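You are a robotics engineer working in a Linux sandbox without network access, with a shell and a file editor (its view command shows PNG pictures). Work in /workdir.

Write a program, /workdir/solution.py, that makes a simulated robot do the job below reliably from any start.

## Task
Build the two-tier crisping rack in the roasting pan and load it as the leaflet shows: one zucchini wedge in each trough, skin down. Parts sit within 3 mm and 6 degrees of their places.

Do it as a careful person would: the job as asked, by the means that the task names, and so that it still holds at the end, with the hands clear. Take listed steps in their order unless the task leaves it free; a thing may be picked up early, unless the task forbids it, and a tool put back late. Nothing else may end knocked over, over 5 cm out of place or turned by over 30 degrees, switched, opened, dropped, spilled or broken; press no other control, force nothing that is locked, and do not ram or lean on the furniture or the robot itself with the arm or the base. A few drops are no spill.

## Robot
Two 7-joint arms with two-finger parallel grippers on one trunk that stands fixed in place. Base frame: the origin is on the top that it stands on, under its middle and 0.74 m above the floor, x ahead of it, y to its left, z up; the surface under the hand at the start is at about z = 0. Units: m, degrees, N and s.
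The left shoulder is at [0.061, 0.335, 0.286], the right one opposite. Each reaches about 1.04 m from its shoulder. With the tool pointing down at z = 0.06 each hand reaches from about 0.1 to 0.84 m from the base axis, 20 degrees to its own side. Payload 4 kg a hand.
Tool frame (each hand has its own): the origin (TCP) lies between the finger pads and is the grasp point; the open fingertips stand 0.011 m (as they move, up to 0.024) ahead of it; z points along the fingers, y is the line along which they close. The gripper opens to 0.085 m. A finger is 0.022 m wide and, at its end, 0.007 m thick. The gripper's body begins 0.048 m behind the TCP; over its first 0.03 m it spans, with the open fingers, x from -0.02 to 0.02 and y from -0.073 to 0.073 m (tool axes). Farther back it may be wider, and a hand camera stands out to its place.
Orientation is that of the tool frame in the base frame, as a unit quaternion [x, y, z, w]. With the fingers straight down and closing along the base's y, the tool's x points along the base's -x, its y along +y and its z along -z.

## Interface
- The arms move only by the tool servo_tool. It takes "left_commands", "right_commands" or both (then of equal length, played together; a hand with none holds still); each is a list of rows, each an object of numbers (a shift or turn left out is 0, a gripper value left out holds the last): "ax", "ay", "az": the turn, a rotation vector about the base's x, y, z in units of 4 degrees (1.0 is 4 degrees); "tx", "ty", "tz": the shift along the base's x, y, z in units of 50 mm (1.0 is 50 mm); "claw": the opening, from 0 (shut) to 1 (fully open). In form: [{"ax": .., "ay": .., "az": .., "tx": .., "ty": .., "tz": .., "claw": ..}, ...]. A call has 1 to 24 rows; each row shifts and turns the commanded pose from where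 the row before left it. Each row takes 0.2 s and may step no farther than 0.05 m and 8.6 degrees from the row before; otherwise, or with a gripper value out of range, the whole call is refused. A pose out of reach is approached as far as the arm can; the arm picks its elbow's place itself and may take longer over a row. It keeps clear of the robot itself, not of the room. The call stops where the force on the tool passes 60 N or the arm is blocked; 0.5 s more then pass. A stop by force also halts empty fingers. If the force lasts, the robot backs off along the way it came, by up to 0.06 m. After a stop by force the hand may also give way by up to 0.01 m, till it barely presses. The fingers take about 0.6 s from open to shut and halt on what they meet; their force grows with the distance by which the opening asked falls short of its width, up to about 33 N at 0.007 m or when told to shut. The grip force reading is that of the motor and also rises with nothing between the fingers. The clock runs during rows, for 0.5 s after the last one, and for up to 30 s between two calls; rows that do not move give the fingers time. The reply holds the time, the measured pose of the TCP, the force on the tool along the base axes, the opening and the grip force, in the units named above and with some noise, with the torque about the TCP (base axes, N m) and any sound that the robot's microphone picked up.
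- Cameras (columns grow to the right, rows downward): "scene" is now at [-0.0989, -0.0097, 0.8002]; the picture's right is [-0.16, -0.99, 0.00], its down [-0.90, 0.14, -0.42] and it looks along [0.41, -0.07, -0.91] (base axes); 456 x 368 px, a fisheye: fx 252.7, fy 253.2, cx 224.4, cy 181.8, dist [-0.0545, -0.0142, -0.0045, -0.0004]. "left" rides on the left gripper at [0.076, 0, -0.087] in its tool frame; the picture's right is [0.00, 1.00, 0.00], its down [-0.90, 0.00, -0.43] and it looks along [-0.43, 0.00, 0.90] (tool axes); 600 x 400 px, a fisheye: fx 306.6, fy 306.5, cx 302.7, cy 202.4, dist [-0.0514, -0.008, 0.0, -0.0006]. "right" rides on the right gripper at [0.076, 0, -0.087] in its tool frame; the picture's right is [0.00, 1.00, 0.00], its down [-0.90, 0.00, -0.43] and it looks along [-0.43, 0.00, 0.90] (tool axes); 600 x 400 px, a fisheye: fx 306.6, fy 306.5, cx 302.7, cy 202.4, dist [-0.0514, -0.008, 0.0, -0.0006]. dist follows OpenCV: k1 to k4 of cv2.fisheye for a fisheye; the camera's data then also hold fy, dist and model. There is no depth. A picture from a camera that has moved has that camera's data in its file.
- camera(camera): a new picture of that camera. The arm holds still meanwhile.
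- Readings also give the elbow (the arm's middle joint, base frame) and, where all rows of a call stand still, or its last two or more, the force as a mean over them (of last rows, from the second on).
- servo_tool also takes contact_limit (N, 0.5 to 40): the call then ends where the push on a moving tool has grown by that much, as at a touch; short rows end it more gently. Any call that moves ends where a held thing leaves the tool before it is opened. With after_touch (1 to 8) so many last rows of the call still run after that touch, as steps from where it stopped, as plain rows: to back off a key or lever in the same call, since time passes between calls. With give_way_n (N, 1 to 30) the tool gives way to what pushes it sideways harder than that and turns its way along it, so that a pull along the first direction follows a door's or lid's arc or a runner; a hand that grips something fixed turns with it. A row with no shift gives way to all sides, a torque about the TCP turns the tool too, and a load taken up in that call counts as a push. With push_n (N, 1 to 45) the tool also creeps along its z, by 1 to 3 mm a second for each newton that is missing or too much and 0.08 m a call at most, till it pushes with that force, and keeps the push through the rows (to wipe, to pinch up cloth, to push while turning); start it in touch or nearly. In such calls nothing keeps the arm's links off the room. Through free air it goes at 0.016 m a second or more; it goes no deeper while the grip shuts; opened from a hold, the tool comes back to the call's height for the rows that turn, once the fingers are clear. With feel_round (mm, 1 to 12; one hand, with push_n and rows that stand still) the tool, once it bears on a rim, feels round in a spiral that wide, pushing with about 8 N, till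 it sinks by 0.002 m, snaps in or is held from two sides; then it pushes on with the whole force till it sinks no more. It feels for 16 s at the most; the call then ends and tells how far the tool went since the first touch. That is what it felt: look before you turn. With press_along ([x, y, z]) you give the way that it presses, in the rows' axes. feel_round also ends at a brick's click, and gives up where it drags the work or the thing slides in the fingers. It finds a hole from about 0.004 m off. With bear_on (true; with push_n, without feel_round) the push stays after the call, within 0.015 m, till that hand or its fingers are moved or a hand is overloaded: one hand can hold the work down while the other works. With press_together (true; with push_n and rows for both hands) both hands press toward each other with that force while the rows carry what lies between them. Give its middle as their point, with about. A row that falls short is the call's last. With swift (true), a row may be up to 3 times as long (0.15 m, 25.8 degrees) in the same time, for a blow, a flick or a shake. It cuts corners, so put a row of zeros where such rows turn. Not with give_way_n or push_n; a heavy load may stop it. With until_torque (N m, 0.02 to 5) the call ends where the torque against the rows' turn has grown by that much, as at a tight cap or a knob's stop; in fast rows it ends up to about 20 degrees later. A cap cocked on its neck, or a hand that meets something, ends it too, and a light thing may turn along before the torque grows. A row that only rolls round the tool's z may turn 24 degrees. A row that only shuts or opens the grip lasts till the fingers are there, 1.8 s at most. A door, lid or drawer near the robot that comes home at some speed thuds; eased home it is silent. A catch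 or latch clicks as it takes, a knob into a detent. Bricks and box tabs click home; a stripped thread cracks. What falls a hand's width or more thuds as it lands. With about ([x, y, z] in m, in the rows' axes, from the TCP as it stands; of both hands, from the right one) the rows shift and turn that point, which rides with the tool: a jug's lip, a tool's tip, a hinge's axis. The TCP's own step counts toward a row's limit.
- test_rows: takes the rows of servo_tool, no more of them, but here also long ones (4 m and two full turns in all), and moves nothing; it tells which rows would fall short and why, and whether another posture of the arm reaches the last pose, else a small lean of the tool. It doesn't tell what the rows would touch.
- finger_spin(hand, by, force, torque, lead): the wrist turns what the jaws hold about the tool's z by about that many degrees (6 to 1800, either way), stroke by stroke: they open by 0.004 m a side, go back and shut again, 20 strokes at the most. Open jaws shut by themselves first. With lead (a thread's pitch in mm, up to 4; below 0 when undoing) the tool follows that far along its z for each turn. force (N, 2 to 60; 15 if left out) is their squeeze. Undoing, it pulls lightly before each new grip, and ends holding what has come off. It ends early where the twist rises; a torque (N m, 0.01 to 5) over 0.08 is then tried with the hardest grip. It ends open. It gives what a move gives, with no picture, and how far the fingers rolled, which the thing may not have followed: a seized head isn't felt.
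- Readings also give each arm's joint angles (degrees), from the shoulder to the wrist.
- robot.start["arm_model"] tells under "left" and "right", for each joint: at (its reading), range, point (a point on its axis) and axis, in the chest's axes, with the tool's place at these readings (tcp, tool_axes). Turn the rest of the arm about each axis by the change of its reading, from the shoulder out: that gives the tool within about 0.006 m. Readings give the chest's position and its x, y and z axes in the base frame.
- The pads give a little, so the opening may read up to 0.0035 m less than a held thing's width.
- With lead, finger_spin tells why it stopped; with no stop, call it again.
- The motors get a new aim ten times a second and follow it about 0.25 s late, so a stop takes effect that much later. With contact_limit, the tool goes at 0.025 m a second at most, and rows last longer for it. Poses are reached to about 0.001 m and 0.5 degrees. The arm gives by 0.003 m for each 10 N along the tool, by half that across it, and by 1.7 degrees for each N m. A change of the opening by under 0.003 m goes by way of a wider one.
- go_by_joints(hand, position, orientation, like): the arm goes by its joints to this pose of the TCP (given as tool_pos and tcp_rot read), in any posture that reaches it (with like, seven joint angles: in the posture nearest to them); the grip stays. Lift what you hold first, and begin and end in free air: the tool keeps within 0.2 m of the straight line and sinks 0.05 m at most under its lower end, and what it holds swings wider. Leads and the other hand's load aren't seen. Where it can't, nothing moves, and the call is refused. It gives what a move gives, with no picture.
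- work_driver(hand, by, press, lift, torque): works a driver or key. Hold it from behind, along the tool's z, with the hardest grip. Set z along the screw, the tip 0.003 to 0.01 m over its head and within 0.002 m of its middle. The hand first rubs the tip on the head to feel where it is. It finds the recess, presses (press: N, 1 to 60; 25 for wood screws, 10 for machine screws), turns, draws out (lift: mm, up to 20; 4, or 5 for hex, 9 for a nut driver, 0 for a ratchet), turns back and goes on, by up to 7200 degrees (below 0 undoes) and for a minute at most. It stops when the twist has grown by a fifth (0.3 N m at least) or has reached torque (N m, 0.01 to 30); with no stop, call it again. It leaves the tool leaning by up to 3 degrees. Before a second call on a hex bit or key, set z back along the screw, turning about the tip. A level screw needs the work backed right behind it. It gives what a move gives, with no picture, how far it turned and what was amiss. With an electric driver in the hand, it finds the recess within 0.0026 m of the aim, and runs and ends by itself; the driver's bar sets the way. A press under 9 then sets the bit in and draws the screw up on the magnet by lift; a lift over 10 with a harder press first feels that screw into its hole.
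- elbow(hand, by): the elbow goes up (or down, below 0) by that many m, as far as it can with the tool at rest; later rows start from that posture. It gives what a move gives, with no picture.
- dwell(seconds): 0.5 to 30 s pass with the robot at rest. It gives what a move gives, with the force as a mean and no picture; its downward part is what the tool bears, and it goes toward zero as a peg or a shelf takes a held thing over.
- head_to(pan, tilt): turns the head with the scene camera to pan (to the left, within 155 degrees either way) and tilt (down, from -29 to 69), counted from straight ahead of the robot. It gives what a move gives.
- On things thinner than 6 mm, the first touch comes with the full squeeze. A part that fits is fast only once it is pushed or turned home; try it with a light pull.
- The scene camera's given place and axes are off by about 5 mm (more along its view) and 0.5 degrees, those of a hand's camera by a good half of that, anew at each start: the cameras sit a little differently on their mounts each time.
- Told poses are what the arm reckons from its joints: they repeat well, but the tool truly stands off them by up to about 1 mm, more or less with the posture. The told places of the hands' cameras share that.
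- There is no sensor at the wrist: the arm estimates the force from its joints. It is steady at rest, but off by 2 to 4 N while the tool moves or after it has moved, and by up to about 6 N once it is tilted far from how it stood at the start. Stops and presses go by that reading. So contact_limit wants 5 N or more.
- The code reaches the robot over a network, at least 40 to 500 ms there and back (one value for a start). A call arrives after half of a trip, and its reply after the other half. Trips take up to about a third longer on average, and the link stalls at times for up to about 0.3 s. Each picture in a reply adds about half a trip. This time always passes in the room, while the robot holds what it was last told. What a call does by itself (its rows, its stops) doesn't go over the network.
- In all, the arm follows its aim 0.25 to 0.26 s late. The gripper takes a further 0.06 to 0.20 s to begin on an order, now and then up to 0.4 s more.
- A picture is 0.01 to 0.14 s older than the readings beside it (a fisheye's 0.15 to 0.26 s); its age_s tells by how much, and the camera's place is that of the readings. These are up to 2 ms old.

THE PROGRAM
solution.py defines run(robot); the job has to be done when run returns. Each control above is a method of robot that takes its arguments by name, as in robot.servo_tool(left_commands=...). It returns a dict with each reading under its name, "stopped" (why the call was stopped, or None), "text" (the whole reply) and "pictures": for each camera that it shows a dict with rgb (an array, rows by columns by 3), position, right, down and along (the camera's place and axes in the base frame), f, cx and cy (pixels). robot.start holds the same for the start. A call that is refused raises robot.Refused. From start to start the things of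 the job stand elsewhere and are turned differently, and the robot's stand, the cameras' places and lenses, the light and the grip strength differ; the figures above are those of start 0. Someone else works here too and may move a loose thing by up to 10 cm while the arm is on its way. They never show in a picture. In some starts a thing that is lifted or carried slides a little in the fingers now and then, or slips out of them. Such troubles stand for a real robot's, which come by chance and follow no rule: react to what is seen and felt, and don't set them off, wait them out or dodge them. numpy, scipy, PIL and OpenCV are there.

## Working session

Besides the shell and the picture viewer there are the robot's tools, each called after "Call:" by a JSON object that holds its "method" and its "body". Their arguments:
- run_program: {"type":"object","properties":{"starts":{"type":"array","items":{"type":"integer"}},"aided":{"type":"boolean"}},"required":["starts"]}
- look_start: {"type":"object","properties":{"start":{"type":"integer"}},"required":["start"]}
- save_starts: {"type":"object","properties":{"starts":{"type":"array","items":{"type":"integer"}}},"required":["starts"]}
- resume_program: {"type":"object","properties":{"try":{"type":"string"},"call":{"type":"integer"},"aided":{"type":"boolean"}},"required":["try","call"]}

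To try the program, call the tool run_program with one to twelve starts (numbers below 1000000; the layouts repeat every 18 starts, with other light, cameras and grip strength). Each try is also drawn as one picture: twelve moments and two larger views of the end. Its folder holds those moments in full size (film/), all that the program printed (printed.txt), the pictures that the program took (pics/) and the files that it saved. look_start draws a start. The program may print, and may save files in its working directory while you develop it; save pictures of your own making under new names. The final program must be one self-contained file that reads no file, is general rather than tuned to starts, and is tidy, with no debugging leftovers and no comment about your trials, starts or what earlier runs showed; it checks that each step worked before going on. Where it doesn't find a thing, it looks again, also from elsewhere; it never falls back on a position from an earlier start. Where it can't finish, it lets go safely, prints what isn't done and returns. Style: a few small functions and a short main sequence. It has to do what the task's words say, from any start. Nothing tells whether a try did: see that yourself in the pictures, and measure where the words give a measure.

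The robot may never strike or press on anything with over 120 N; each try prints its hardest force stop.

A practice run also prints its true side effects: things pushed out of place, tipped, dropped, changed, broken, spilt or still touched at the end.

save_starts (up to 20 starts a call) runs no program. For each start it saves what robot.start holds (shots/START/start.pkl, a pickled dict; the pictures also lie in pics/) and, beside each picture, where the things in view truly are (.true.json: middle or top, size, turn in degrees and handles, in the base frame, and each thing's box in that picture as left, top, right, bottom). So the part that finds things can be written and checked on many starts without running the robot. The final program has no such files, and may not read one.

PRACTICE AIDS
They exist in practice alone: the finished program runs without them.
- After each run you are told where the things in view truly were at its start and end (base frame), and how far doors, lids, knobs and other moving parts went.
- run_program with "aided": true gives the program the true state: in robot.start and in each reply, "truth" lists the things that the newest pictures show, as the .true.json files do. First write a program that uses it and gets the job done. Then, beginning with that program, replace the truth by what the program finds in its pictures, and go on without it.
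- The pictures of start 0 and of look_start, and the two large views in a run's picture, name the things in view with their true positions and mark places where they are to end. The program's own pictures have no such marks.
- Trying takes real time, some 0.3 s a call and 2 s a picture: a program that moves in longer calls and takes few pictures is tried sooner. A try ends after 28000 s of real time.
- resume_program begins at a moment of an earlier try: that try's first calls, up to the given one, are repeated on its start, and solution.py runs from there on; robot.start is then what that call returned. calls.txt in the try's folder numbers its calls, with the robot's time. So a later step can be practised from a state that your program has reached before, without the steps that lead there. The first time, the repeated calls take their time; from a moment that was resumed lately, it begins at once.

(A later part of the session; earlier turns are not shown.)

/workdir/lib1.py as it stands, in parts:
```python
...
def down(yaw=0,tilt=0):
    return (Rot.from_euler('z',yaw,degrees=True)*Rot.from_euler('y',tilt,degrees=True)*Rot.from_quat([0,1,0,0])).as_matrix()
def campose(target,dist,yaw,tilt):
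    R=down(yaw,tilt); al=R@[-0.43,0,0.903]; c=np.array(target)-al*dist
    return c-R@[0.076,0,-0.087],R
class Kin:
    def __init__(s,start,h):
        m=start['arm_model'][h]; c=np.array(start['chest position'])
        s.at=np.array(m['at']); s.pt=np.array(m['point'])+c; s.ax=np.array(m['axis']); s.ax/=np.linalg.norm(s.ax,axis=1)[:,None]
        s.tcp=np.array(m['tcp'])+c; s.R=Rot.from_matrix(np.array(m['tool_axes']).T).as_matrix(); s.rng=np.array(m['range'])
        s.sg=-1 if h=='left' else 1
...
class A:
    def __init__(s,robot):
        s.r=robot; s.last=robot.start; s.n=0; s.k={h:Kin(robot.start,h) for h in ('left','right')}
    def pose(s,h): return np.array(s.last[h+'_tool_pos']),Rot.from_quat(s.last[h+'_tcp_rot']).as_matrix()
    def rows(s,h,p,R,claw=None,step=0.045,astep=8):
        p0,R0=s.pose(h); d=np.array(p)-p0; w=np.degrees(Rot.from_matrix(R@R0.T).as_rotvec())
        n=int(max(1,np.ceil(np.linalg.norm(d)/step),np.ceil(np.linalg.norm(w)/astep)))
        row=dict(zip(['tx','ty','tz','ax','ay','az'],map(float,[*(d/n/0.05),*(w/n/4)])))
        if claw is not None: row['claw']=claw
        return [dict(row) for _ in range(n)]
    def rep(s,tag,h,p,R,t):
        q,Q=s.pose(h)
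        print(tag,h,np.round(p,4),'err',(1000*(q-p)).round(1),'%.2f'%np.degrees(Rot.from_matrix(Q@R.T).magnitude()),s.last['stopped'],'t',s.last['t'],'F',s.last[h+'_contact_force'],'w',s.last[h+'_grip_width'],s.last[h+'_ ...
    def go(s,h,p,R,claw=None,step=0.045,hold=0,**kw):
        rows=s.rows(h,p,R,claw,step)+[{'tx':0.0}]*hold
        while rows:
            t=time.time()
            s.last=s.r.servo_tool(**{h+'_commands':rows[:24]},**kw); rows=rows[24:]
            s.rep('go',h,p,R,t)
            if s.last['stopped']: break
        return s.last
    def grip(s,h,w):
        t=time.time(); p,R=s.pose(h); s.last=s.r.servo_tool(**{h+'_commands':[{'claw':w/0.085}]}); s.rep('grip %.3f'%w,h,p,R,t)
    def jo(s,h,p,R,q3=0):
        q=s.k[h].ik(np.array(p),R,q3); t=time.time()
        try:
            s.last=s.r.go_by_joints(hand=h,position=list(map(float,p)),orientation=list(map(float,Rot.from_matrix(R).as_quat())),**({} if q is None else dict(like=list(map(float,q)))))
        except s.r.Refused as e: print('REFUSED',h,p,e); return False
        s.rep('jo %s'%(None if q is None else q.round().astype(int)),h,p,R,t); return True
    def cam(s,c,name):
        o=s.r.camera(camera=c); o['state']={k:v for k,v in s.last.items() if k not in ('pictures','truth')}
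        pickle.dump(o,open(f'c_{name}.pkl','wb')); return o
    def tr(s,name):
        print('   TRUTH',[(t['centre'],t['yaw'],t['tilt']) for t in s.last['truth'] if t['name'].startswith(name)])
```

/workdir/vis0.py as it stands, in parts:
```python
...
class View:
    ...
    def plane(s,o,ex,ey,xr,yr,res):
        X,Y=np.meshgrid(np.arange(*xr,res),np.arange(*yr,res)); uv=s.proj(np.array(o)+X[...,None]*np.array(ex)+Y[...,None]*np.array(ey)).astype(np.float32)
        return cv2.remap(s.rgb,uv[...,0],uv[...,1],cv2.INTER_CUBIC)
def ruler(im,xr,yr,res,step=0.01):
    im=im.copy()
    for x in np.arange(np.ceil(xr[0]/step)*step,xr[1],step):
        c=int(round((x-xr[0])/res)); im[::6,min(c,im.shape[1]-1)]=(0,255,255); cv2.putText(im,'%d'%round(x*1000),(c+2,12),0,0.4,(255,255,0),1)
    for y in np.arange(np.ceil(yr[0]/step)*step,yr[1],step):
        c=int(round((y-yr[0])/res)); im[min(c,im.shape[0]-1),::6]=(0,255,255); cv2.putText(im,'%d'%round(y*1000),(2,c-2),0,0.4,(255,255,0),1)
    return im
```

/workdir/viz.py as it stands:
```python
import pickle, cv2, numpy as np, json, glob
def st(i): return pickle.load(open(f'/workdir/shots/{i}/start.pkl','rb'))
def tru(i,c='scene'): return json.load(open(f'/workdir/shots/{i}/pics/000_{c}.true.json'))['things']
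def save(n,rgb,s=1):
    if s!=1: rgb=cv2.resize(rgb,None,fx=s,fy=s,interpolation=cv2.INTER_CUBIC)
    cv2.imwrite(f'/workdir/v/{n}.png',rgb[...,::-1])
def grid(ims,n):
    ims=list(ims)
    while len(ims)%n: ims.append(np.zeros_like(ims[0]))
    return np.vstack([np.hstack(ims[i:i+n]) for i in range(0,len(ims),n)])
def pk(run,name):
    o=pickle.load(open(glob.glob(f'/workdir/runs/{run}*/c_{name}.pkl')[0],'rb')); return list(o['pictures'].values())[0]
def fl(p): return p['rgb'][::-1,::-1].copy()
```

View /workdir/v/a.png

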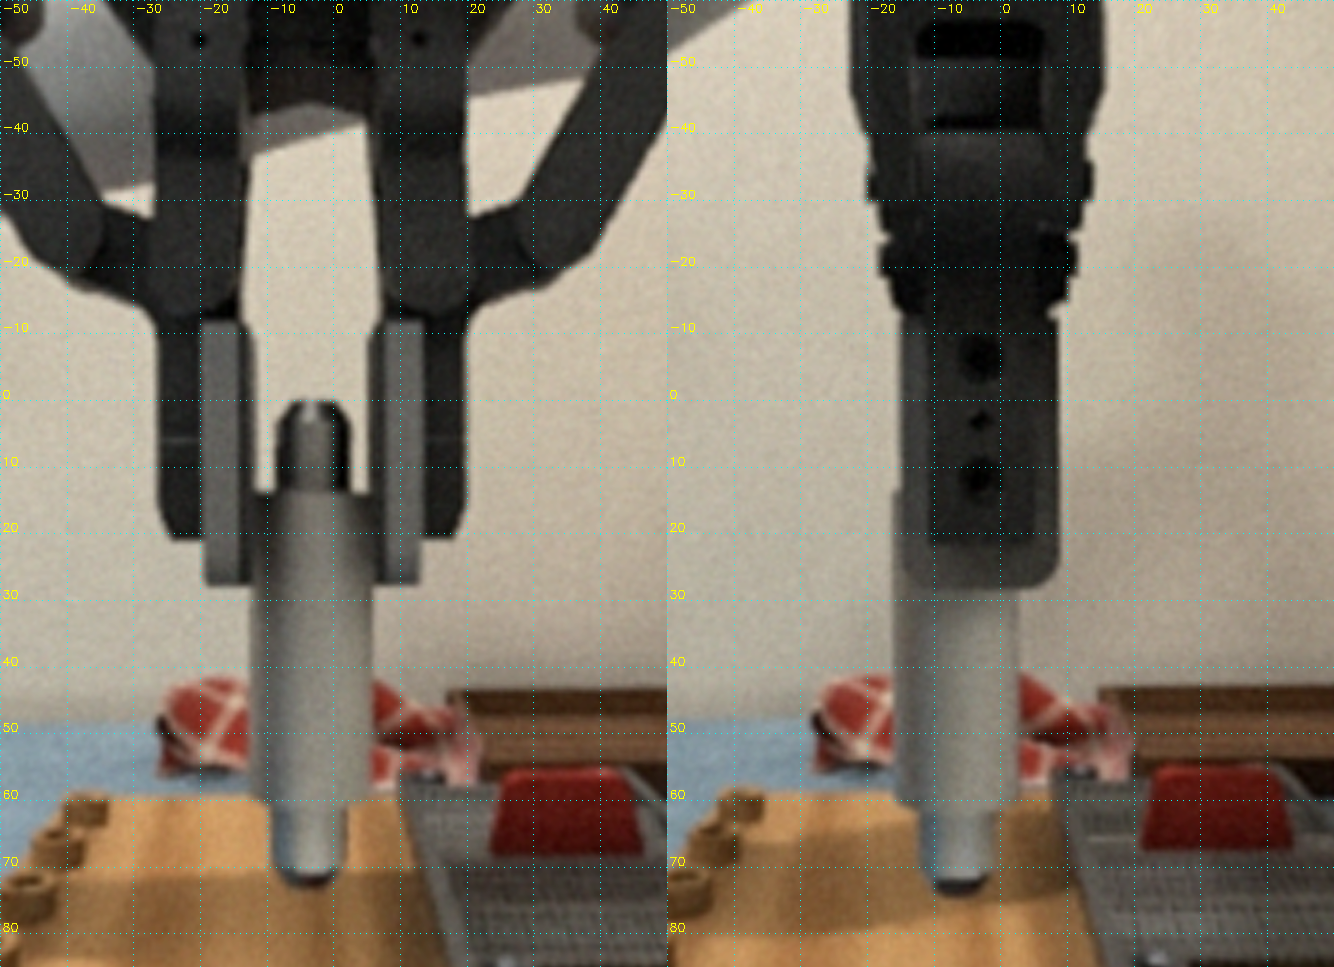

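View /workdir/v/b.png

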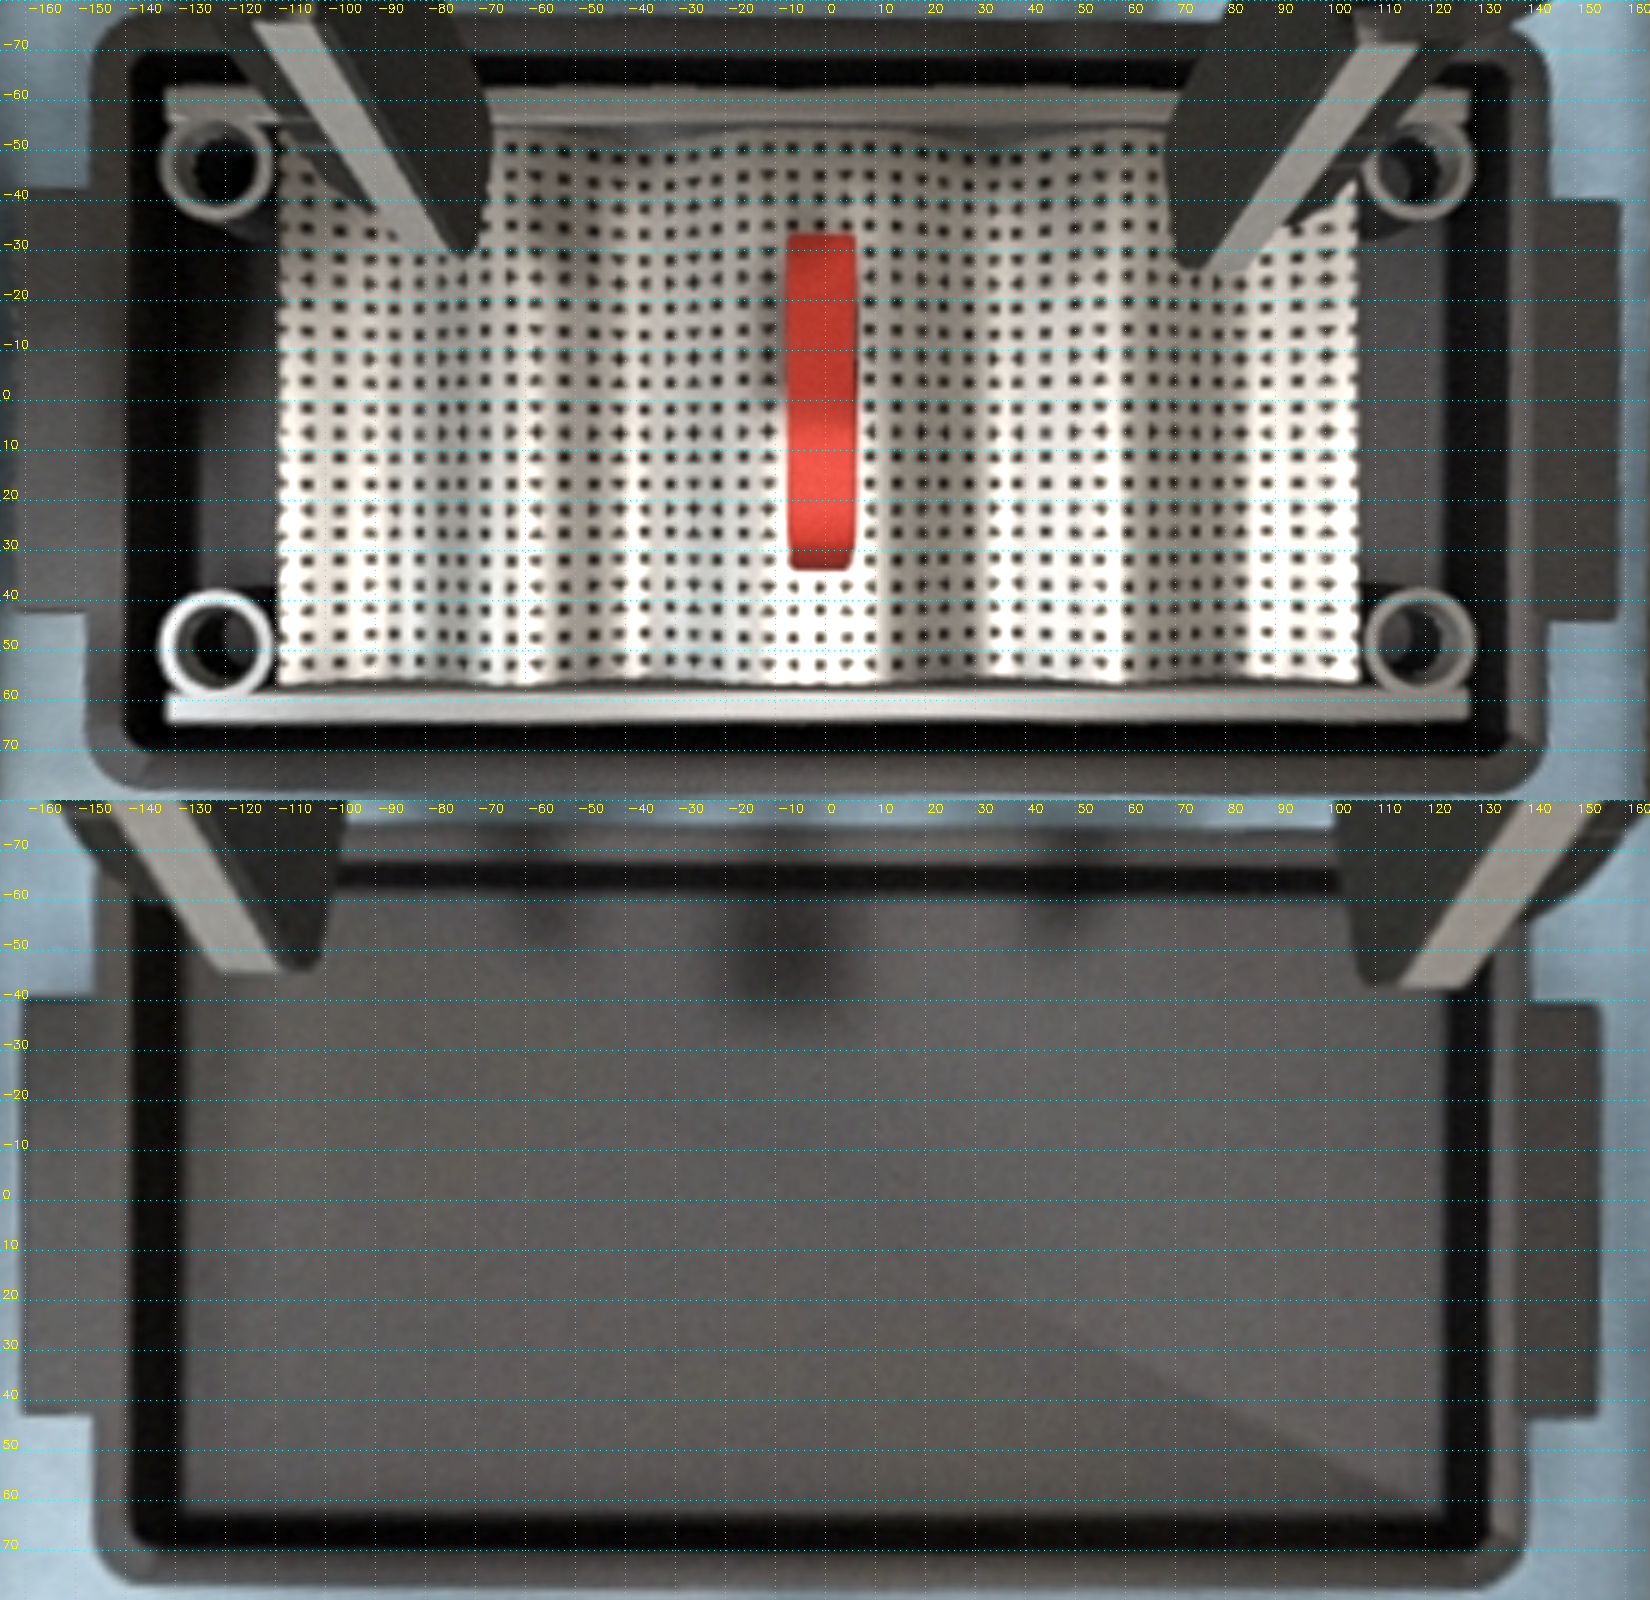

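```bash
cd /workdir; grep -n "" runs/004_start0/calls.txt | sed -n 28,40p | cut -c1-100; python3 - <<'E'
s=open('lib1.py').read()
s=s.replace("s.k={h:Kin(robot.start,h) for h in ('left','right')}","s.k={h:Kin(robot.start if 'arm_model' in robot.start else START0,h) for h in ('left','right')}; s.cmd={h:s.pose(h) for h in s.k}")
s=s.replace("p0,R0=s.pose(h); d=","p0,R0=s.cmd[h]; s.cmd[h]=(np.array(p),R); d=")
s=s.replace("if s.last['stopped']: break","if s.last['stopped']: s.cmd[h]=s.pose(h); break")
s=s.replace("        s.rep('jo %s'","        s.cmd[h]=(np.array(p),R)\n        s.rep('jo %s'")
s=s.replace("p,R=s.pose(h); s.last=s.r.servo_tool(**{h+'_commands':[{'claw'","p,R=s.cmd[h]; s.last=s.r.servo_tool(**{h+'_commands':[{'claw'")
import pickle
st=pickle.load(open('shots/0/start.pkl','rb'))
s+="START0=%r\n"%{k:st[k] for k in ('arm_model','chest position')}
open('lib1.py','w').write(s)
E
cat lib1.py > solution.py; cat >> solution.py <<'E'
def run(robot):
    a=A(robot); L,R='left','right'
    print(list(robot.start))
    def near(c): print('  W',[(t['centre'],t['yaw'],t['tilt']) for t in a.last['truth'] if t['name'].startswith('zucc') and np.hypot(*(np.array(t['centre'])-c)[:2])<0.03])
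    a.go(R,[0.33,-0.3,0.25],down(0)); a.jo(R,[0.33,-0.42,0.25],down(90))
    T=np.array([0.308,-0.127,0]); ey=np.array([-np.sin(np.radians(1)),np.cos(np.radians(1)),0])
    # low grip
    c=np.array([0.446,-0.051,0.0]); Q=down(-31-90)
    a.jo(L,c+[0,0,0.13],Q); a.cam(L,'wa0')
    for i in range(4): a.go(L,c+[0,0,0.13],Q)
    a.go(L,c+[0,0,0.06],Q,claw=0.55); a.go(L,c+[0,0,0.0262],Q,step=0.015,hold=2); a.cam(L,'wa1')
    for w in (0.034,0.030,0.027,0.0): a.grip(L,w)
    near(c); a.go(L,c+[0,0,0.12],Q,step=0.03); a.cam(L,'wa2'); near(c)
    Q=down(-179); a.jo(L,T+[0,0,0.2],down(-90)); a.cam(L,'wa3'); near(T)
    a.jo(R,*campose(T+[0,0,0.185],0.19,90,-64)); a.cam(R,'wside1')
    a.go(L,T+[0,0,0.2],Q); a.cam(R,'wside2')
    a.go(R,[0.33,-0.42,0.25],down(90))
    p=T+ey*0.034
    a.go(L,p+[0,0,0.07],Q,hold=2); a.cam(L,'wa4'); near(p)
    a.go(L,p+[0,0,0.025],Q,step=0.004,contact_limit=5); a.cam(L,'wa5'); near(p); a.tr('trough')
    a.grip(L,0.035); a.cam(L,'wa6'); near(p); a.tr('trough')
    a.go(L,p+[0,0,0.12],Q,step=0.02,hold=2); a.cam(L,'wa7'); near(p); a.tr('trough')
    # high grip
    c=np.array([0.279,0.103,0.013]); Q=down(-74-90)
    a.go(L,c+[0,0,0.12],Q,claw=0.55,hold=2); a.cam(L,'wb0'); a.go(L,c+[0,0,0.036],Q,step=0.015,hold=2)
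    a.grip(L,0); near(c); a.go(L,c+[0,0,0.12],Q,step=0.03); a.cam(L,'wb2'); near(c)
    for i in range(3): a.last=robot.dwell(seconds=3); near(c); print(a.last['left_grip_width'])
    Q=down(-179); p=T+ey*0.082
    a.go(L,p+[0,0,0.09],Q,hold=2); a.cam(L,'wb4'); near(p)
    a.go(L,p+[0,0,0.03],Q,step=0.004,contact_limit=5); a.cam(L,'wb5'); near(p); a.tr('trough')
    a.grip(L,0.035); a.cam(L,'wb6'); near(p); a.tr('trough')
    a.go(L,p+[0,0,0.12],Q,step=0.02,hold=2); a.cam(L,'wb7'); near(p); a.tr('trough')
    a.go(L,p+[0,0.1,0.2],Q); a.cam(L,'wb8'); near(p)
E
```

```text
28:28 69.2 s servo_tool
29:29 69.3 s camera
30:30 70.3 s servo_tool
31:31 71.4 s servo_tool
32:32 72.6 s servo_tool
33:33 72.7 s camera
34:34 73.8 s servo_tool
35:35 73.9 s camera
36:36 76.2 s servo_tool
37:37 76.3 s camera
38:38 80.1 s servo_tool
39:39 80.1 s camera
40:40 84.6 s go_by_joints
```

Call:
{"method": "resume_program", "body": {"try": "004_start0", "call": 33, "aided": true}}

```text
start 0: the program ran to its end; ended at 142 s after 51 calls; force stops 0; side effects: none; picture: runs/005_start0/film.png
truly, at the start (base frame, m): roasting pan middle [0.308, -0.127, 0.012], turned -89.0 degrees; trough tray middle [0.28, -0.45, 0.036], turned -90.0 degrees; zucchini wedge middle [0.201, 0.275, 0.029], turned 83.0 degrees; zucchini wedge middle [0.141, 0.134, 0.015], turned 13.0 degrees; zucchini wedge middle [0.239, 0.191, 0.029], turned -74.0 degrees; zucchini wedge middle [0.446, -0.051, 0.015], turned -31.0 degrees; trough tray middle [0.418, -0.45, 0.036], turned -90.0 degrees; zucchini wedge middle [0.448, 0.319, 0.015], turned 36.0 degrees; zucchini wedge middle [0.279, 0.103, 0.028], turned -74.0 degrees; zucchini wedge middle [0.328, 0.354, 0.023], turned -31.0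 degrees; zucchini wedge middle [0.439, 0.089, 0.03], turned -34.0 degrees; rack post middle [0.202, -0.287, 0.037], turned 118.0 degrees; rack post middle [0.127, -0.131, 0.037], turned 111.0 degrees; rack post middle [0.148, -0.179, 0.037], turned -105.0 degrees; rack post middle [0.144, -0.323, 0.037], turned 140.0 degrees; leaflet middle [0.612, -0.022, 0.133], turned -92.0 degrees
truly, at the end (base frame, m): roasting pan middle [0.308, -0.127, 0.012], turned -89.0 degrees; trough tray middle [0.309, -0.131, 0.028], turned -89.0 degrees; zucchini wedge middle [0.201, 0.275, 0.029], turned 83.0 degrees; zucchini wedge middle [0.141, 0.134, 0.015], turned 13.0 degrees; zucchini wedge middle [0.239, 0.191, 0.029], turned -74.0 degrees; zucchini wedge middle [0.307, -0.094, 0.026], turned -89.0 degrees; trough tray middle [0.418, -0.45, 0.036], turned -90.0 degrees; zucchini wedge middle [0.448, 0.319, 0.015], turned 36.0 degrees; zucchini wedge middle [0.279, 0.104, 0.028], turned -74.0 degrees; zucchini wedge middle [0.328, 0.354, 0.023], turned -31.0 degrees; zucchini wedge middle [0.439, 0.089, 0.03], turned -34.0 degrees; rack post middle [0.202, -0.287, 0.037], turned 118.0 degrees; rack post middle [0.127, -0.131, 0.037], turned 111.0 degrees; rack post middle [0.148, -0.179, 0.037], turned -105.0 degrees; rack post middle [0.144, -0.323, 0.037], turned 140.0 degrees; draining platter middle [0.32, 0.175, 0.008], turned -90.0 degrees
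1.4, -1.2, 1.3] w 0.0357 0.1 J [ 48  38 -19  93  14  52 -73] 2.1 []
  W [([0.307, -0.094, 0.026], -89.0, 0)]
   TRUTH [([0.308, -0.13, 0.028], -89.0, 0), ([0.418, -0.45, 0.036], -90.0, 0)]
go left [0.279 0.103 0.133] err [-0.2  0.   0.1] 0.28 None t 116.4 F [-0.3, -0.5, 0.7] w 0.0464 0.0 J [ 33  18 -16 125   8  39 -70] 1.4 []
go left [0.279 0.103 0.049] err [ 0.1 -0.4 -0.5] 0.39 None t 118.7 F [-1.4, -1.4, 1.4] w 0.0464 0.1 J [ 38  30 -10 130  14  21 -76] 1.3 []
grip 0.000 left [0.279 0.103 0.049] err [ 0.2 -0.4  0. ] 0.45 None t 119.8 F [-1.5, -0.5, 2.3] w 0.0183 33.3 J [ 38  30 -10 130  14  21 -76] 1.4 []
  W [([0.279, 0.103, 0.028], -74.0, 0)]
go left [0.279 0.103 0.133] err [  0.7   0.3 -46. ] 0.67 stopped in row 3 (left hand): the held thing left the tool; the commanded pose is now the measured one t 120.9 F [-1.6, -0.8, 0.4] w 0.0 25.8 J [ 34  24 -16 128  14  29 -76] 1.0 [('stopped in row 3 (left hand)', 'the held thing left the tool; the commanded pose is now the measured one')]
  W [([0.279, 0.104, 0.028], -74.0, 0)]
  W [([0.279, 0.104, 0.028], -74.0, 0)]
0.0
  W [([0.279, 0.104, 0.028], -74.0, 0)]
0.0
  W [([0.279, 0.104, 0.028], -74.0, 0)]
0.0
go left [ 0.3066 -0.045   0.09  ] err [-1.1  0.4 -1.1] 0.26 None t 133.4 F [-2.3, -0.6, 0.6] w 0.0 25.1 J [ 44  36 -18 103  15  43 -72] 1.1 []
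  W []
go left [ 0.3066 -0.045   0.03  ] err [-0.5 -0.2  4.7] 0.26 stopped in row 15 (left hand): the force on the tool changed by as much as was asked; the commanded pose now lies on the row's line, as far along as the tool got t 137.2 F [-2.3, -2.0, 1.7] w 0.0 22.9 J [ 46  42 -16 105  19  36 -74] 2.9 [('stopped in row 15 (left hand)', "the force on the tool changed by as much as was asked; the commanded pose now lies on the row's line, as far along as the tool got")]
  W []
   TRUTH [([0.308, -0.13, 0.028], -89.0, 0), ([0.418, -0.45, 0.036], -90.0, 0)]
grip 0.035 left [ 0.3061 -0.0452  0.0347] err [ 0.8 -1.   3.2] 0.26 None t 138.5 F [-2.7, -1.9, 7.3] w 0.0357 0.1 J [ 46  42 -16 105  19  36 -74] 1.9 []
  W []
   TRUTH [([0.309, -0.131, 0.028], -89.0, 0), ([0.418, -0.45, 0.036], -90.0, 0)]
go left [ 0.3066 -0.045   0.12  ] err [ 0.6 -0.3  0.6] 0.12 None t 140.6 F [-2.0, -2.1, 1.0] w 0.0348 0.1 J [ 43  33 -20 101  14  48 -70] 2.1 []
  W []
   TRUTH [([0.309, -0.131, 0.028], -89.0, 0), ([0.418, -0.45, 0.036], -90.0, 0)]
go left [0.3066 0.055  0.2   ] err [-0.9  0.7  0.7] 0.24 None t 141.8 F [-1.1, -0.8, 1.6] w 0.0348 0.0 J [ 30  17 -23 109   8  55 -57] 0.9 []
  W []
```

```bash
cd /workdir; head -34 runs/005_start0/printed.txt | cut -c1-200; python3 -c "
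from viz import *; from vis0 import *
save('a',grid([fl(pk('005',n)) for n in ['wa0','wa3','wa5','wa7']],2),1.4)
cR=np.zeros(6)
xr=(-0.045,0.045); yr=(-0.03,0.07); res=0.00015
a=ruler(View(pk('005','wside1'),cR).plane([0.308,-0.177,0.2],[1,0,0],[0,0,-1],xr,yr,res),xr,yr,res)
xr=(-0.075,0.075);
b=ruler(View(pk('005','wside2'),cR).plane([0.308,-0.127,0.2],[1,0,0],[0,0,-1],xr,yr,res),xr,yr,res)
save('b',np.clip(np.hstack([a,b])*1.2,0,255).astype(np.uint8))
"
```

```text
['stopped', 'text', 't', 'left_tool_pos', 'left_tcp_rot', 'left_contact_force', 'left_ft_torque', 'left_grip_width', 'left_grasp_force', 'left_joint angles', 'left_elbow', 'right_tool_pos', 'right_tcp
go right [ 0.33 -0.3   0.25] err [-0.7  0.2  0.3] 0.49 None t 74.3 F [-0.5, 0.3, -0.9] w 0.0853 0.1 J [  81   36  116  120  -33   79 -134] 1.8 []
jo [-19   1   0 117   0  62 -71] right [ 0.33 -0.42  0.25] err [ 0.3  0.5 -0.1] 0.35 None t 80.1 F [-1.1, 0.8, -0.3] w 0.0853 0.0 J [-11   1   8 117   0  62 -71] 4.8 []
jo [  44   41    0   81    0   58 -103] left [ 0.446 -0.051  0.13 ] err [-0.4 -0.4 -0.4] 0.24 None t 83.5 F [-2.9, -0.9, 1.3] w 0.0853 0.0 J [  45   41    1   81   -1   58 -103] 2.9 []
go left [ 0.446 -0.051  0.13 ] err [-0.3 -0.1 -0.2] 0.12 None t 84.4 F [-2.3, -2.1, 1.2] w 0.0853 0.0 J [  45   41    1   81   -1   58 -103] 0.6 []
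go left [ 0.446 -0.051  0.13 ] err [-0.3 -0.1 -0.3] 0.12 None t 85.2 F [-2.1, -2.8, 1.4] w 0.0853 0.0 J [  45   41    1   81   -1   58 -103] 0.5 []
go left [ 0.446 -0.051  0.13 ] err [-0.4 -0.1 -0.3] 0.12 None t 85.9 F [-2.0, -2.5, 1.4] w 0.0853 0.0 J [  45   41    1   81   -1   58 -103] 1.1 []
go left [ 0.446 -0.051  0.13 ] err [-0.3 -0.1 -0.3] 0.12 None t 86.7 F [-2.1, -2.2, 1.4] w 0.0853 0.1 J [  45   41    1   81   -1   58 -103] 0.5 []
go left [ 0.446 -0.051  0.06 ] err [ 0.1 -0.1 -0.2] 0.12 None t 87.7 F [-1.7, -1.6, 2.2] w 0.0473 0.0 J [  45   46    1   85   -1   49 -103] 0.7 []
go left [ 0.446  -0.051   0.0262] err [0.3 0.1 0.2] 0.12 None t 89.2 F [-1.2, -0.8, 0.5] w 0.0473 0.0 J [  45   50    2   86   -1   45 -102] 1.3 []
grip 0.034 left [ 0.446  -0.051   0.0262] err [0.3 0.1 0.3] 0.12 None t 90.3 F [-2.2, -1.0, 0.7] w 0.0345 0.0 J [  45   50    2   86   -1   45 -102] 0.9 []
grip 0.030 left [ 0.446  -0.051   0.0262] err [0.3 0.1 0.1] 0.12 None t 91.2 F [-1.8, -1.3, 0.2] w 0.0307 1.4 J [  45   50    2   86   -1   45 -102] 1.5 []
grip 0.027 left [ 0.446  -0.051   0.0262] err [0.3 0.1 0. ] 0.12 None t 92.2 F [-2.2, -0.9, 0.7] w 0.0304 12.7 J [  45   50    2   86   -1   45 -102] 1.1 []
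grip 0.000 left [ 0.446  -0.051   0.0262] err [ 0.3  0.1 -0.1] 0.12 None t 93.2 F [-1.9, -0.5, 0.8] w 0.0299 29.6 J [  45   50    2   86   -2   45 -102] 0.9 []
  W [([0.446, -0.051, 0.015], -31.0, 0)]
go left [ 0.446 -0.051  0.12 ] err [-0.2  0.3 -0.2] 0.14 None t 94.5 F [-2.4, -0.6, 0.4] w 0.0296 29.2 J [  46   41    2   82   -2   57 -102] 1.5 []
  W [([0.446, -0.051, 0.108], -31.0, 0)]
jo [  61   34    0   80    0   66 -151] left [ 0.308 -0.127  0.2  ] err [ 0.  -0.4  0.8] 0.11 None t 97.8 F [-1.8, -0.9, 0.2] w 0.0296 29.8 J [  62   33    1   80    0   66 -151] 4.0 []
  W [([0.308, -0.128, 0.189], 0.0, 1)]
jo [-32  29   0 135 -53  73 -14] right [ 0.308  -0.2055  0.2169] err [-0.4 -0.1  0.1] 0.25 None t 101.5 F [-2.4, -0.6, -0.5] w 0.0853 0.2 J [-32  29   0 135 -53  73 -14] 5.7 []
go left [ 0.308 -0.127  0.2  ] err [ 0.   0.2 -0.2] 0.17 None t 104.6 F [-1.8, -1.6, 1.4] w 0.0296 30.2 J [ 50  35 -20  80  12  67 -72] 3.2 []
go right [ 0.33 -0.42  0.25] err [0.  0.2 0.8] 0.35 None t 107.0 F [-0.6, 1.6, -1.7] w 0.0853 0.1 J [-17   1   2 117   0  62 -71] 2.6 []
go left [ 0.3074 -0.093   0.07  ] err [-0.4  0.5  0.5] 0.17 None t 108.6 F [-2.3, -0.7, 0.4] w 0.0296 29.7 J [ 48  42 -18  95  17  45 -75] 1.5 []
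  W [([0.306, -0.092, 0.059], -89.0, 0)]
go left [ 0.3074 -0.093   0.025 ] err [-0.3  0.2 14.3] 0.22 stopped in row 10 (left hand): the force on the tool changed by as much as was asked; the commanded pose now lies on the row's line, as far 
  W [([0.307, -0.092, 0.028], -89.0, 0)]
   TRUTH [([0.308, -0.128, 0.028], -89.0, 0), ([0.418, -0.45, 0.036], -90.0, 0)]
grip 0.035 left [ 0.3071 -0.0928  0.0393] err [0.  0.  0.3] 0.00 None t 112.3 F [-0.7, -0.1, 1.4] w 0.0351 0.1 J [ 49  45 -16  96  18  41 -76] 1.8 []
  W [([0.307, -0.093, 0.025], -89.0, 1)]
   TRUTH [([0.308, -0.13, 0.028], -89.0, 0), ([0.418, -0.45, 0.036], -90.0, 0)]
go left [ 0.3074 -0.093   0.12  ] err [ 0.8 -0.3  0.2] 0.22 None t 114.3 F [-1.4, -1.2, 1.3] w 0.0357 0.1 J [ 48  38 -19  93  14  52 -73] 2.1 []
  W [([0.307, -0.094, 0.026], -89.0, 0)]
   TRUTH [([0.308, -0.13, 0.028], -89.0, 0), ([0.418, -0.45, 0.036], -90.0, 0)]
go left [0.279 0.103 0.133] err [-0.2  0.   0.1] 0.28 None t 116.4 F [-0.3, -0.5, 0.7] w 0.0464 0.0 J [ 33  18 -16 125   8  39 -70] 1.4 []
```

View /workdir/v/a.png

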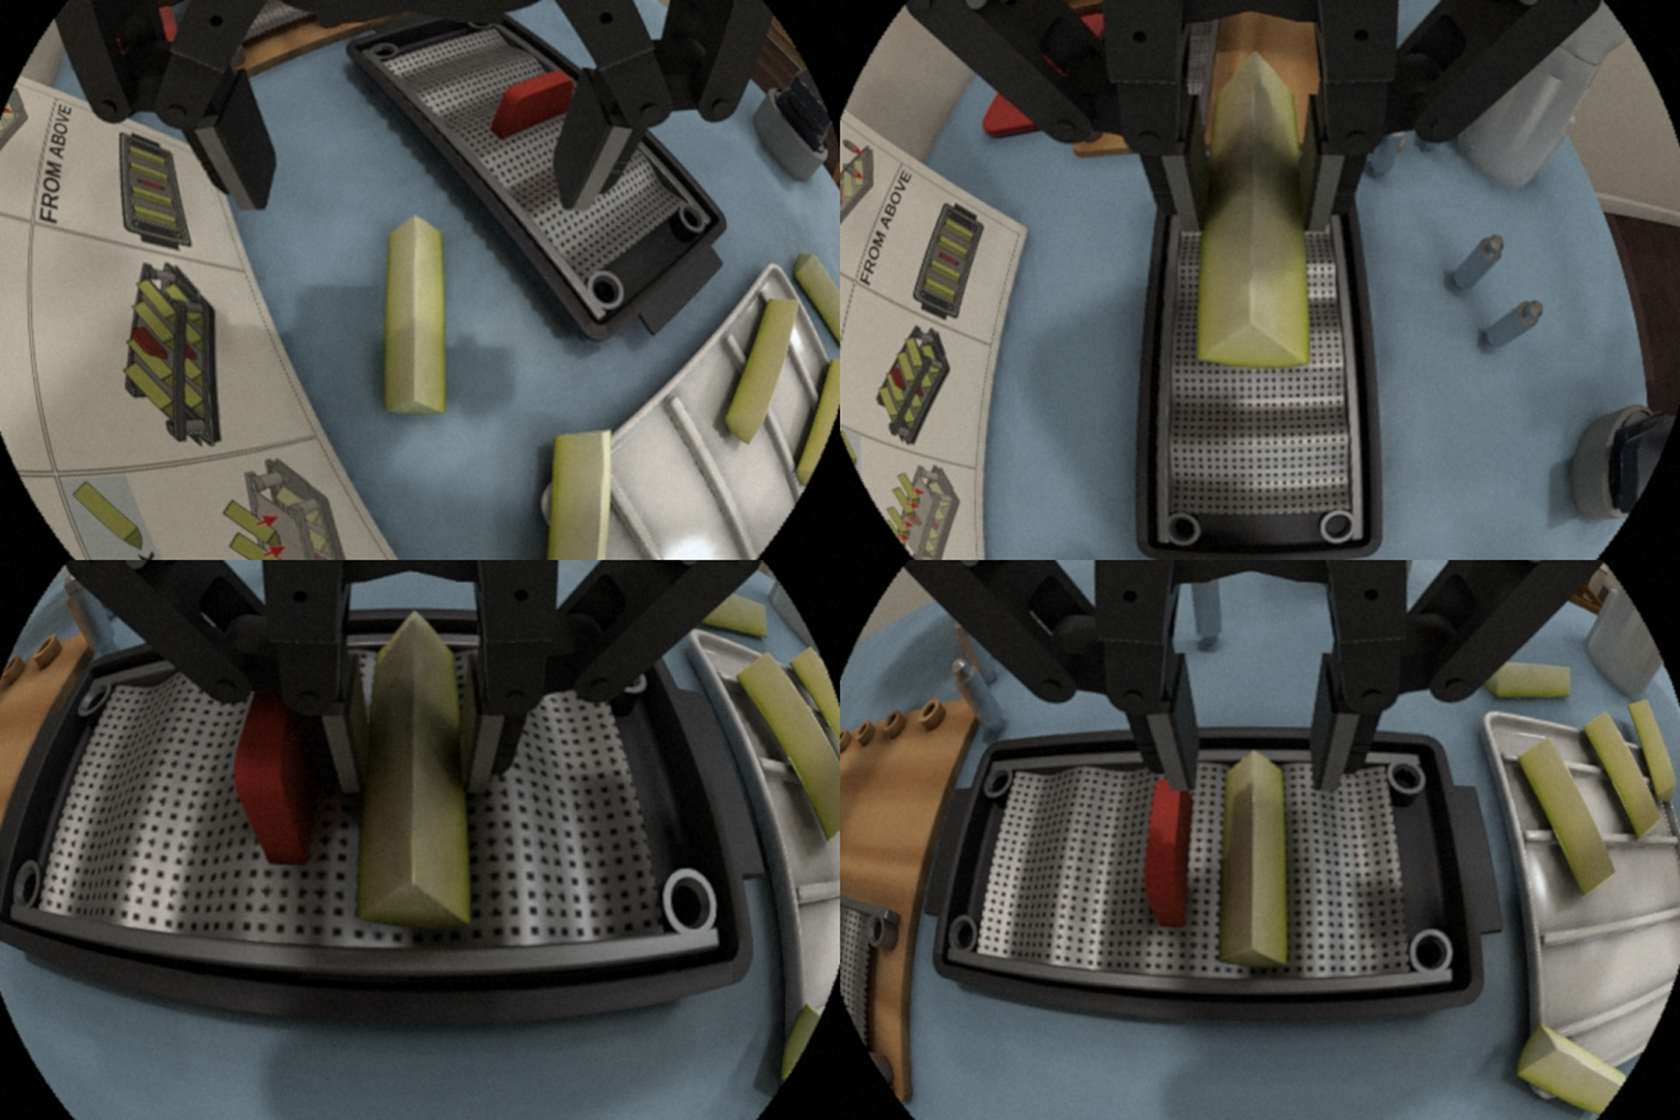

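View /workdir/v/b.png

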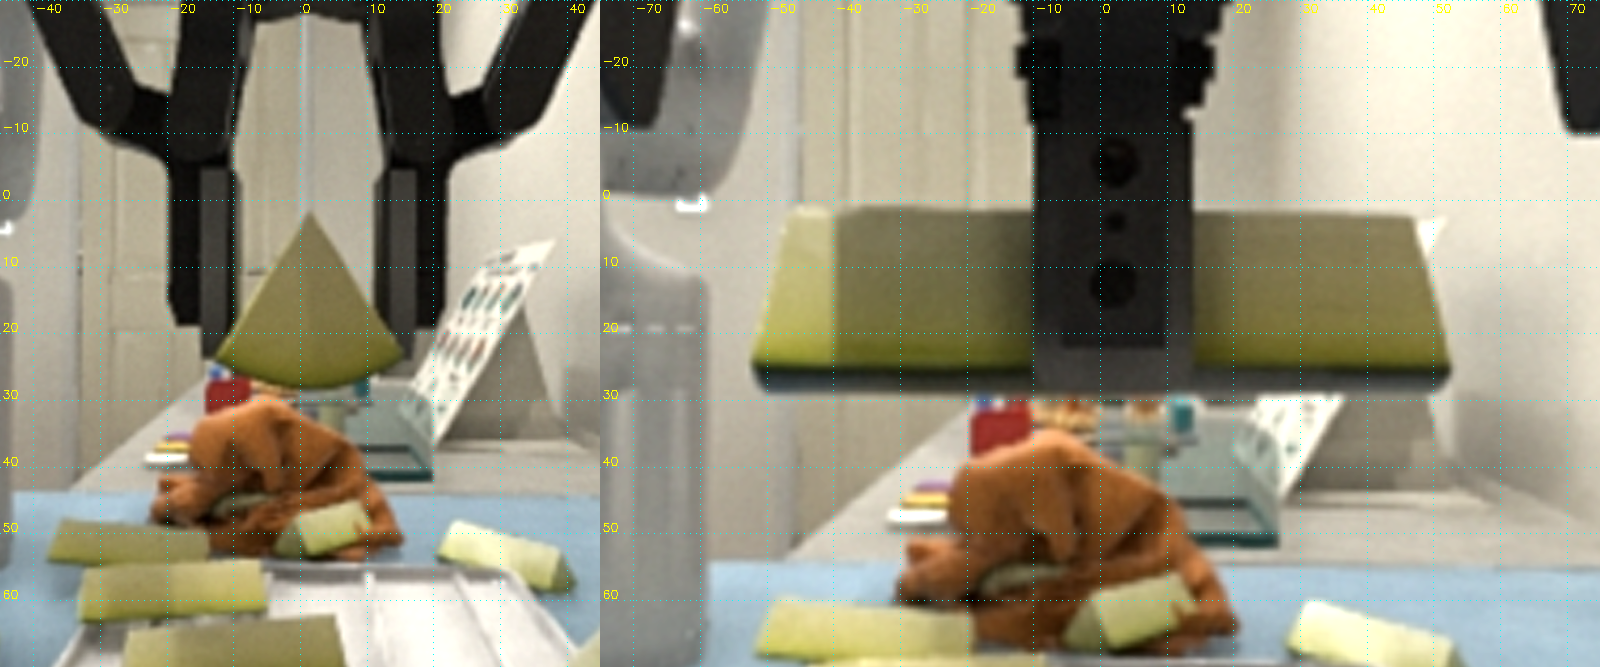

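```bash
cd /workdir; cat > dbg_head.py <<'E'
import pickle as _pk, time as _tm
class Logged:
    def __init__(s, r):
        s._r = r; s.start = r.start; s.Refused = r.Refused; s._f = open('log.pkl', 'wb'); s._n = 0; s._dump('start', {}, r.start)
    def _dump(s, n, kw, o):
        if isinstance(o, dict):
            o = dict(o); o['pictures'] = {c: {**p, 'rgb': cv2.imencode('.png', p['rgb'])[1]} for c, p in o.get('pictures', {}).items()}
        _pk.dump((n, kw, o), s._f); s._f.flush()
    def __getattr__(s, n):
        def f(**kw):
            s._n += 1
            try: o = getattr(s._r, n)(**kw)
            except s.Refused as e:
                s._dump(n, kw, str(e)); raise
            s._dump(n, kw, o); s.latest = o
            return o
        return f
E
cat >> viz.py <<'E'
def log(run):
    f=open(glob.glob(f'/workdir/runs/{run}*/log.pkl')[0],'rb'); L=[]
    while True:
        try: n,kw,o=pickle.load(f)
        except EOFError: return L
        if isinstance(o,dict):
            for p in o['pictures'].values(): p['rgb']=cv2.imdecode(p['rgb'],1)
        L.append((n,kw,o))
E
cat > mot0.py <<'E'
import numpy as np, cv2
from scipy.spatial.transform import Rotation
SIDE={'left':1,'right':-1}
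UPPER,FORE,HAND=0.4208,0.3143,0.3095
def turn(v): return cv2.Rodrigues(np.asarray(v,float))[0]
def rot(axis,deg): return turn(np.eye(3)['xyz'.index(axis)]*np.radians(deg))
def pose(R,p):
    T=np.eye(4); T[:3,:3]=R; T[:3,3]=p; return T
def shoulder(h): return np.array([0.06,0.33*SIDE[h],0.286])
def ik(h,T):
    d=T[:3,3]-HAND*T[:3,2]-shoulder(h)
    bend=np.arccos(np.clip((d@d-UPPER**2-FORE**2)/(2*UPPER*FORE),-1,1))
    lift=np.arctan2(np.hypot(*d[:2]),d[2])-np.arctan2(FORE*np.sin(bend),UPPER+FORE*np.cos(bend))
    swing=np.arctan2(d[1],d[0])
    M=(turn([0,0,swing])@turn([0,lift+bend,0])).T@T[:3,:3]*[-1,-1,1]
    return np.degrees([swing,lift,bend,np.arctan2(M[1,2],M[0,2]),np.arccos(np.clip(M[2,2],-1,1)),np.arctan2(M[2,1],-M[2,0])])
def fk(h,q):
    A=rot('z',q[0])@rot('y',q[1]); B=A@rot('y',q[2]); R=B@rot('z',q[3])@rot('y',q[4])@rot('z',q[5]+180)
    e=shoulder(h)+UPPER*A[:,2]; w=e+FORE*B[:,2]
    return pose(R,w+HAND*R[:,2]),e,w
def joints(h,q):
    s=SIDE[h]; return [float(v) for v in (-s*q[0],q[1],0,q[2],s*q[3],q[4],s*q[5])]
def down(p,yaw,lean=0): return pose(rot('z',yaw)@rot('y',lean)@np.diag([1.,-1,-1]),p)
class Arm:
    def __init__(s,r,h): s.r=r; s.h=h; s.take(r.start); s.aim=s.T
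    def take(s,o):
        s.o=o; s.T=pose(Rotation.from_quat(o[s.h+'_tcp_rot']).as_matrix(),o[s.h+'_tool_pos'])
    def play(s,path,swift=False):
        rows=[]
        for T in path:
            d=(T[:3,3]-s.aim[:3,3])/0.05; w=np.degrees(Rotation.from_matrix(T[:3,:3]@s.aim[:3,:3].T).as_rotvec())/4; s.aim=T
            rows.append(dict(zip(('tx','ty','tz','ax','ay','az'),map(float,(*d,*w)))))
        for i in range(0,len(rows),24):
            s.take(s.r.servo_tool(**{s.h+'_commands':rows[i:i+24]},swift=swift))
            if s.o['stopped']: s.aim=s.T; print('STOP',s.o['stopped']); break
    def travel(s,T,k=1):
        a,b=ik(s.h,s.aim),ik(s.h,T); t0=_tm.time()
        P=[fk(s.h,a+(b-a)*t)[0] for t in np.linspace(0,1,21)]
        n=int(np.ceil(20*max(max(np.linalg.norm(p[:3,3]-q[:3,3])/0.048,np.degrees(Rotation.from_matrix(p[:3,:3]@q[:3,:3].T).magnitude())/8.3) for p,q in zip(P,P[1:]))/k))
        s.play([fk(s.h,a+(b-a)*t)[0] for t in np.linspace(0,1,max(n,1)+1)[1:]]+[T],k>1)
        print(s.h,'travel',np.round(T[:3,3],3),'err',np.round(1000*(s.T-T)[:3,3],1),'plan',np.round(joints(s.h,b)),'got',np.round(s.o[s.h+'_joint angles']),'elbow off %.3f'%np.linalg.norm(fk(s.h,b)[1]-s.o[s.h+'_elbow']),s.o['t'],'%.1f'%(_tm.time()-t0))
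    def byjoints(s,T):
        t0=_tm.time()
        s.take(s.r.go_by_joints(hand=s.h,position=T[:3,3].tolist(),orientation=Rotation.from_matrix(T[:3,:3]).as_quat().tolist(),like=joints(s.h,ik(s.h,T)))); s.aim=T
        print(s.h,'joints',np.round(s.o[s.h+'_joint angles']),s.o['stopped'],s.o['t'],'%.1f'%(_tm.time()-t0))
E
cat mot0.py dbg_head.py > solution.py; cat >> solution.py <<'E'
def run(robot):
    r=Logged(robot); A={h:Arm(r,h) for h in SIDE}
    pan=[t for t in r.start['truth'] if t['name']=='roasting pan'][0]['centre']
    for h in SIDE: A[h].byjoints(down([0.28,0.4*SIDE[h],0.4],-90*SIDE[h]))
    r.head_to(pan=0,tilt=68); r.camera(camera='scene')
    for h in SIDE:
        ys=[y for y in pan[1]+np.arange(-0.5,0.55,0.145) if y*SIDE[h]>0]
        for y in ys[::SIDE[h]]:
            A[h].travel(down([0.3,y+0.01*SIDE[h],0.26],-90*SIDE[h]),2); r.camera(camera=h)
        for y in ys[::-SIDE[h]]:
            A[h].travel(down([0.34,y,0.26],180,-8),2); r.camera(camera=h)
        A[h].travel(down([0.28,0.4*SIDE[h],0.4],180),2)
    r.camera(camera='scene')
E
python3 -c "
from mot0 import *
np.set_printoptions(precision=3,suppress=True)
print(down([0,0,0],180,-8)); print(joints('right',ik('right',down([0.28,-0.4,0.4],90))), joints('left',ik('left',down([0.28,0.4,0.4],-90))))
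from lib1 import Kin, START0
for h in SIDE:
    T=down([0.3,0.1,0.2],50,20); q=ik(h,T); print(abs(fk(h,q)[0]-T).max(), Kin(START0,h).fk(joints(h,q))[0], abs(Kin(START0,h).fk(joints(h,q))[1]-T[:3,:3]).max())
"
```

```text
[[-0.99   0.    -0.139  0.   ]
 [ 0.     1.     0.     0.   ]
 [ 0.139  0.    -0.99   0.   ]
 [ 0.     0.     0.     1.   ]]
[-17.65012421993012, -11.408999317682051, 0.0, 99.4005999782242, -0.0, 92.00839933945787, 107.65012421993012] [-17.65012421993012, -11.408999317682051, 0.0, 99.4005999782242, 0.0, 92.00839933945787, 107.65012421993012]
2.7755575615628914e-16 [0.2994 0.0987 0.2   ] 0.00016506651502223857
4.440892098500626e-16 [0.2987 0.1007 0.1998] 0.0001202004762324016
```

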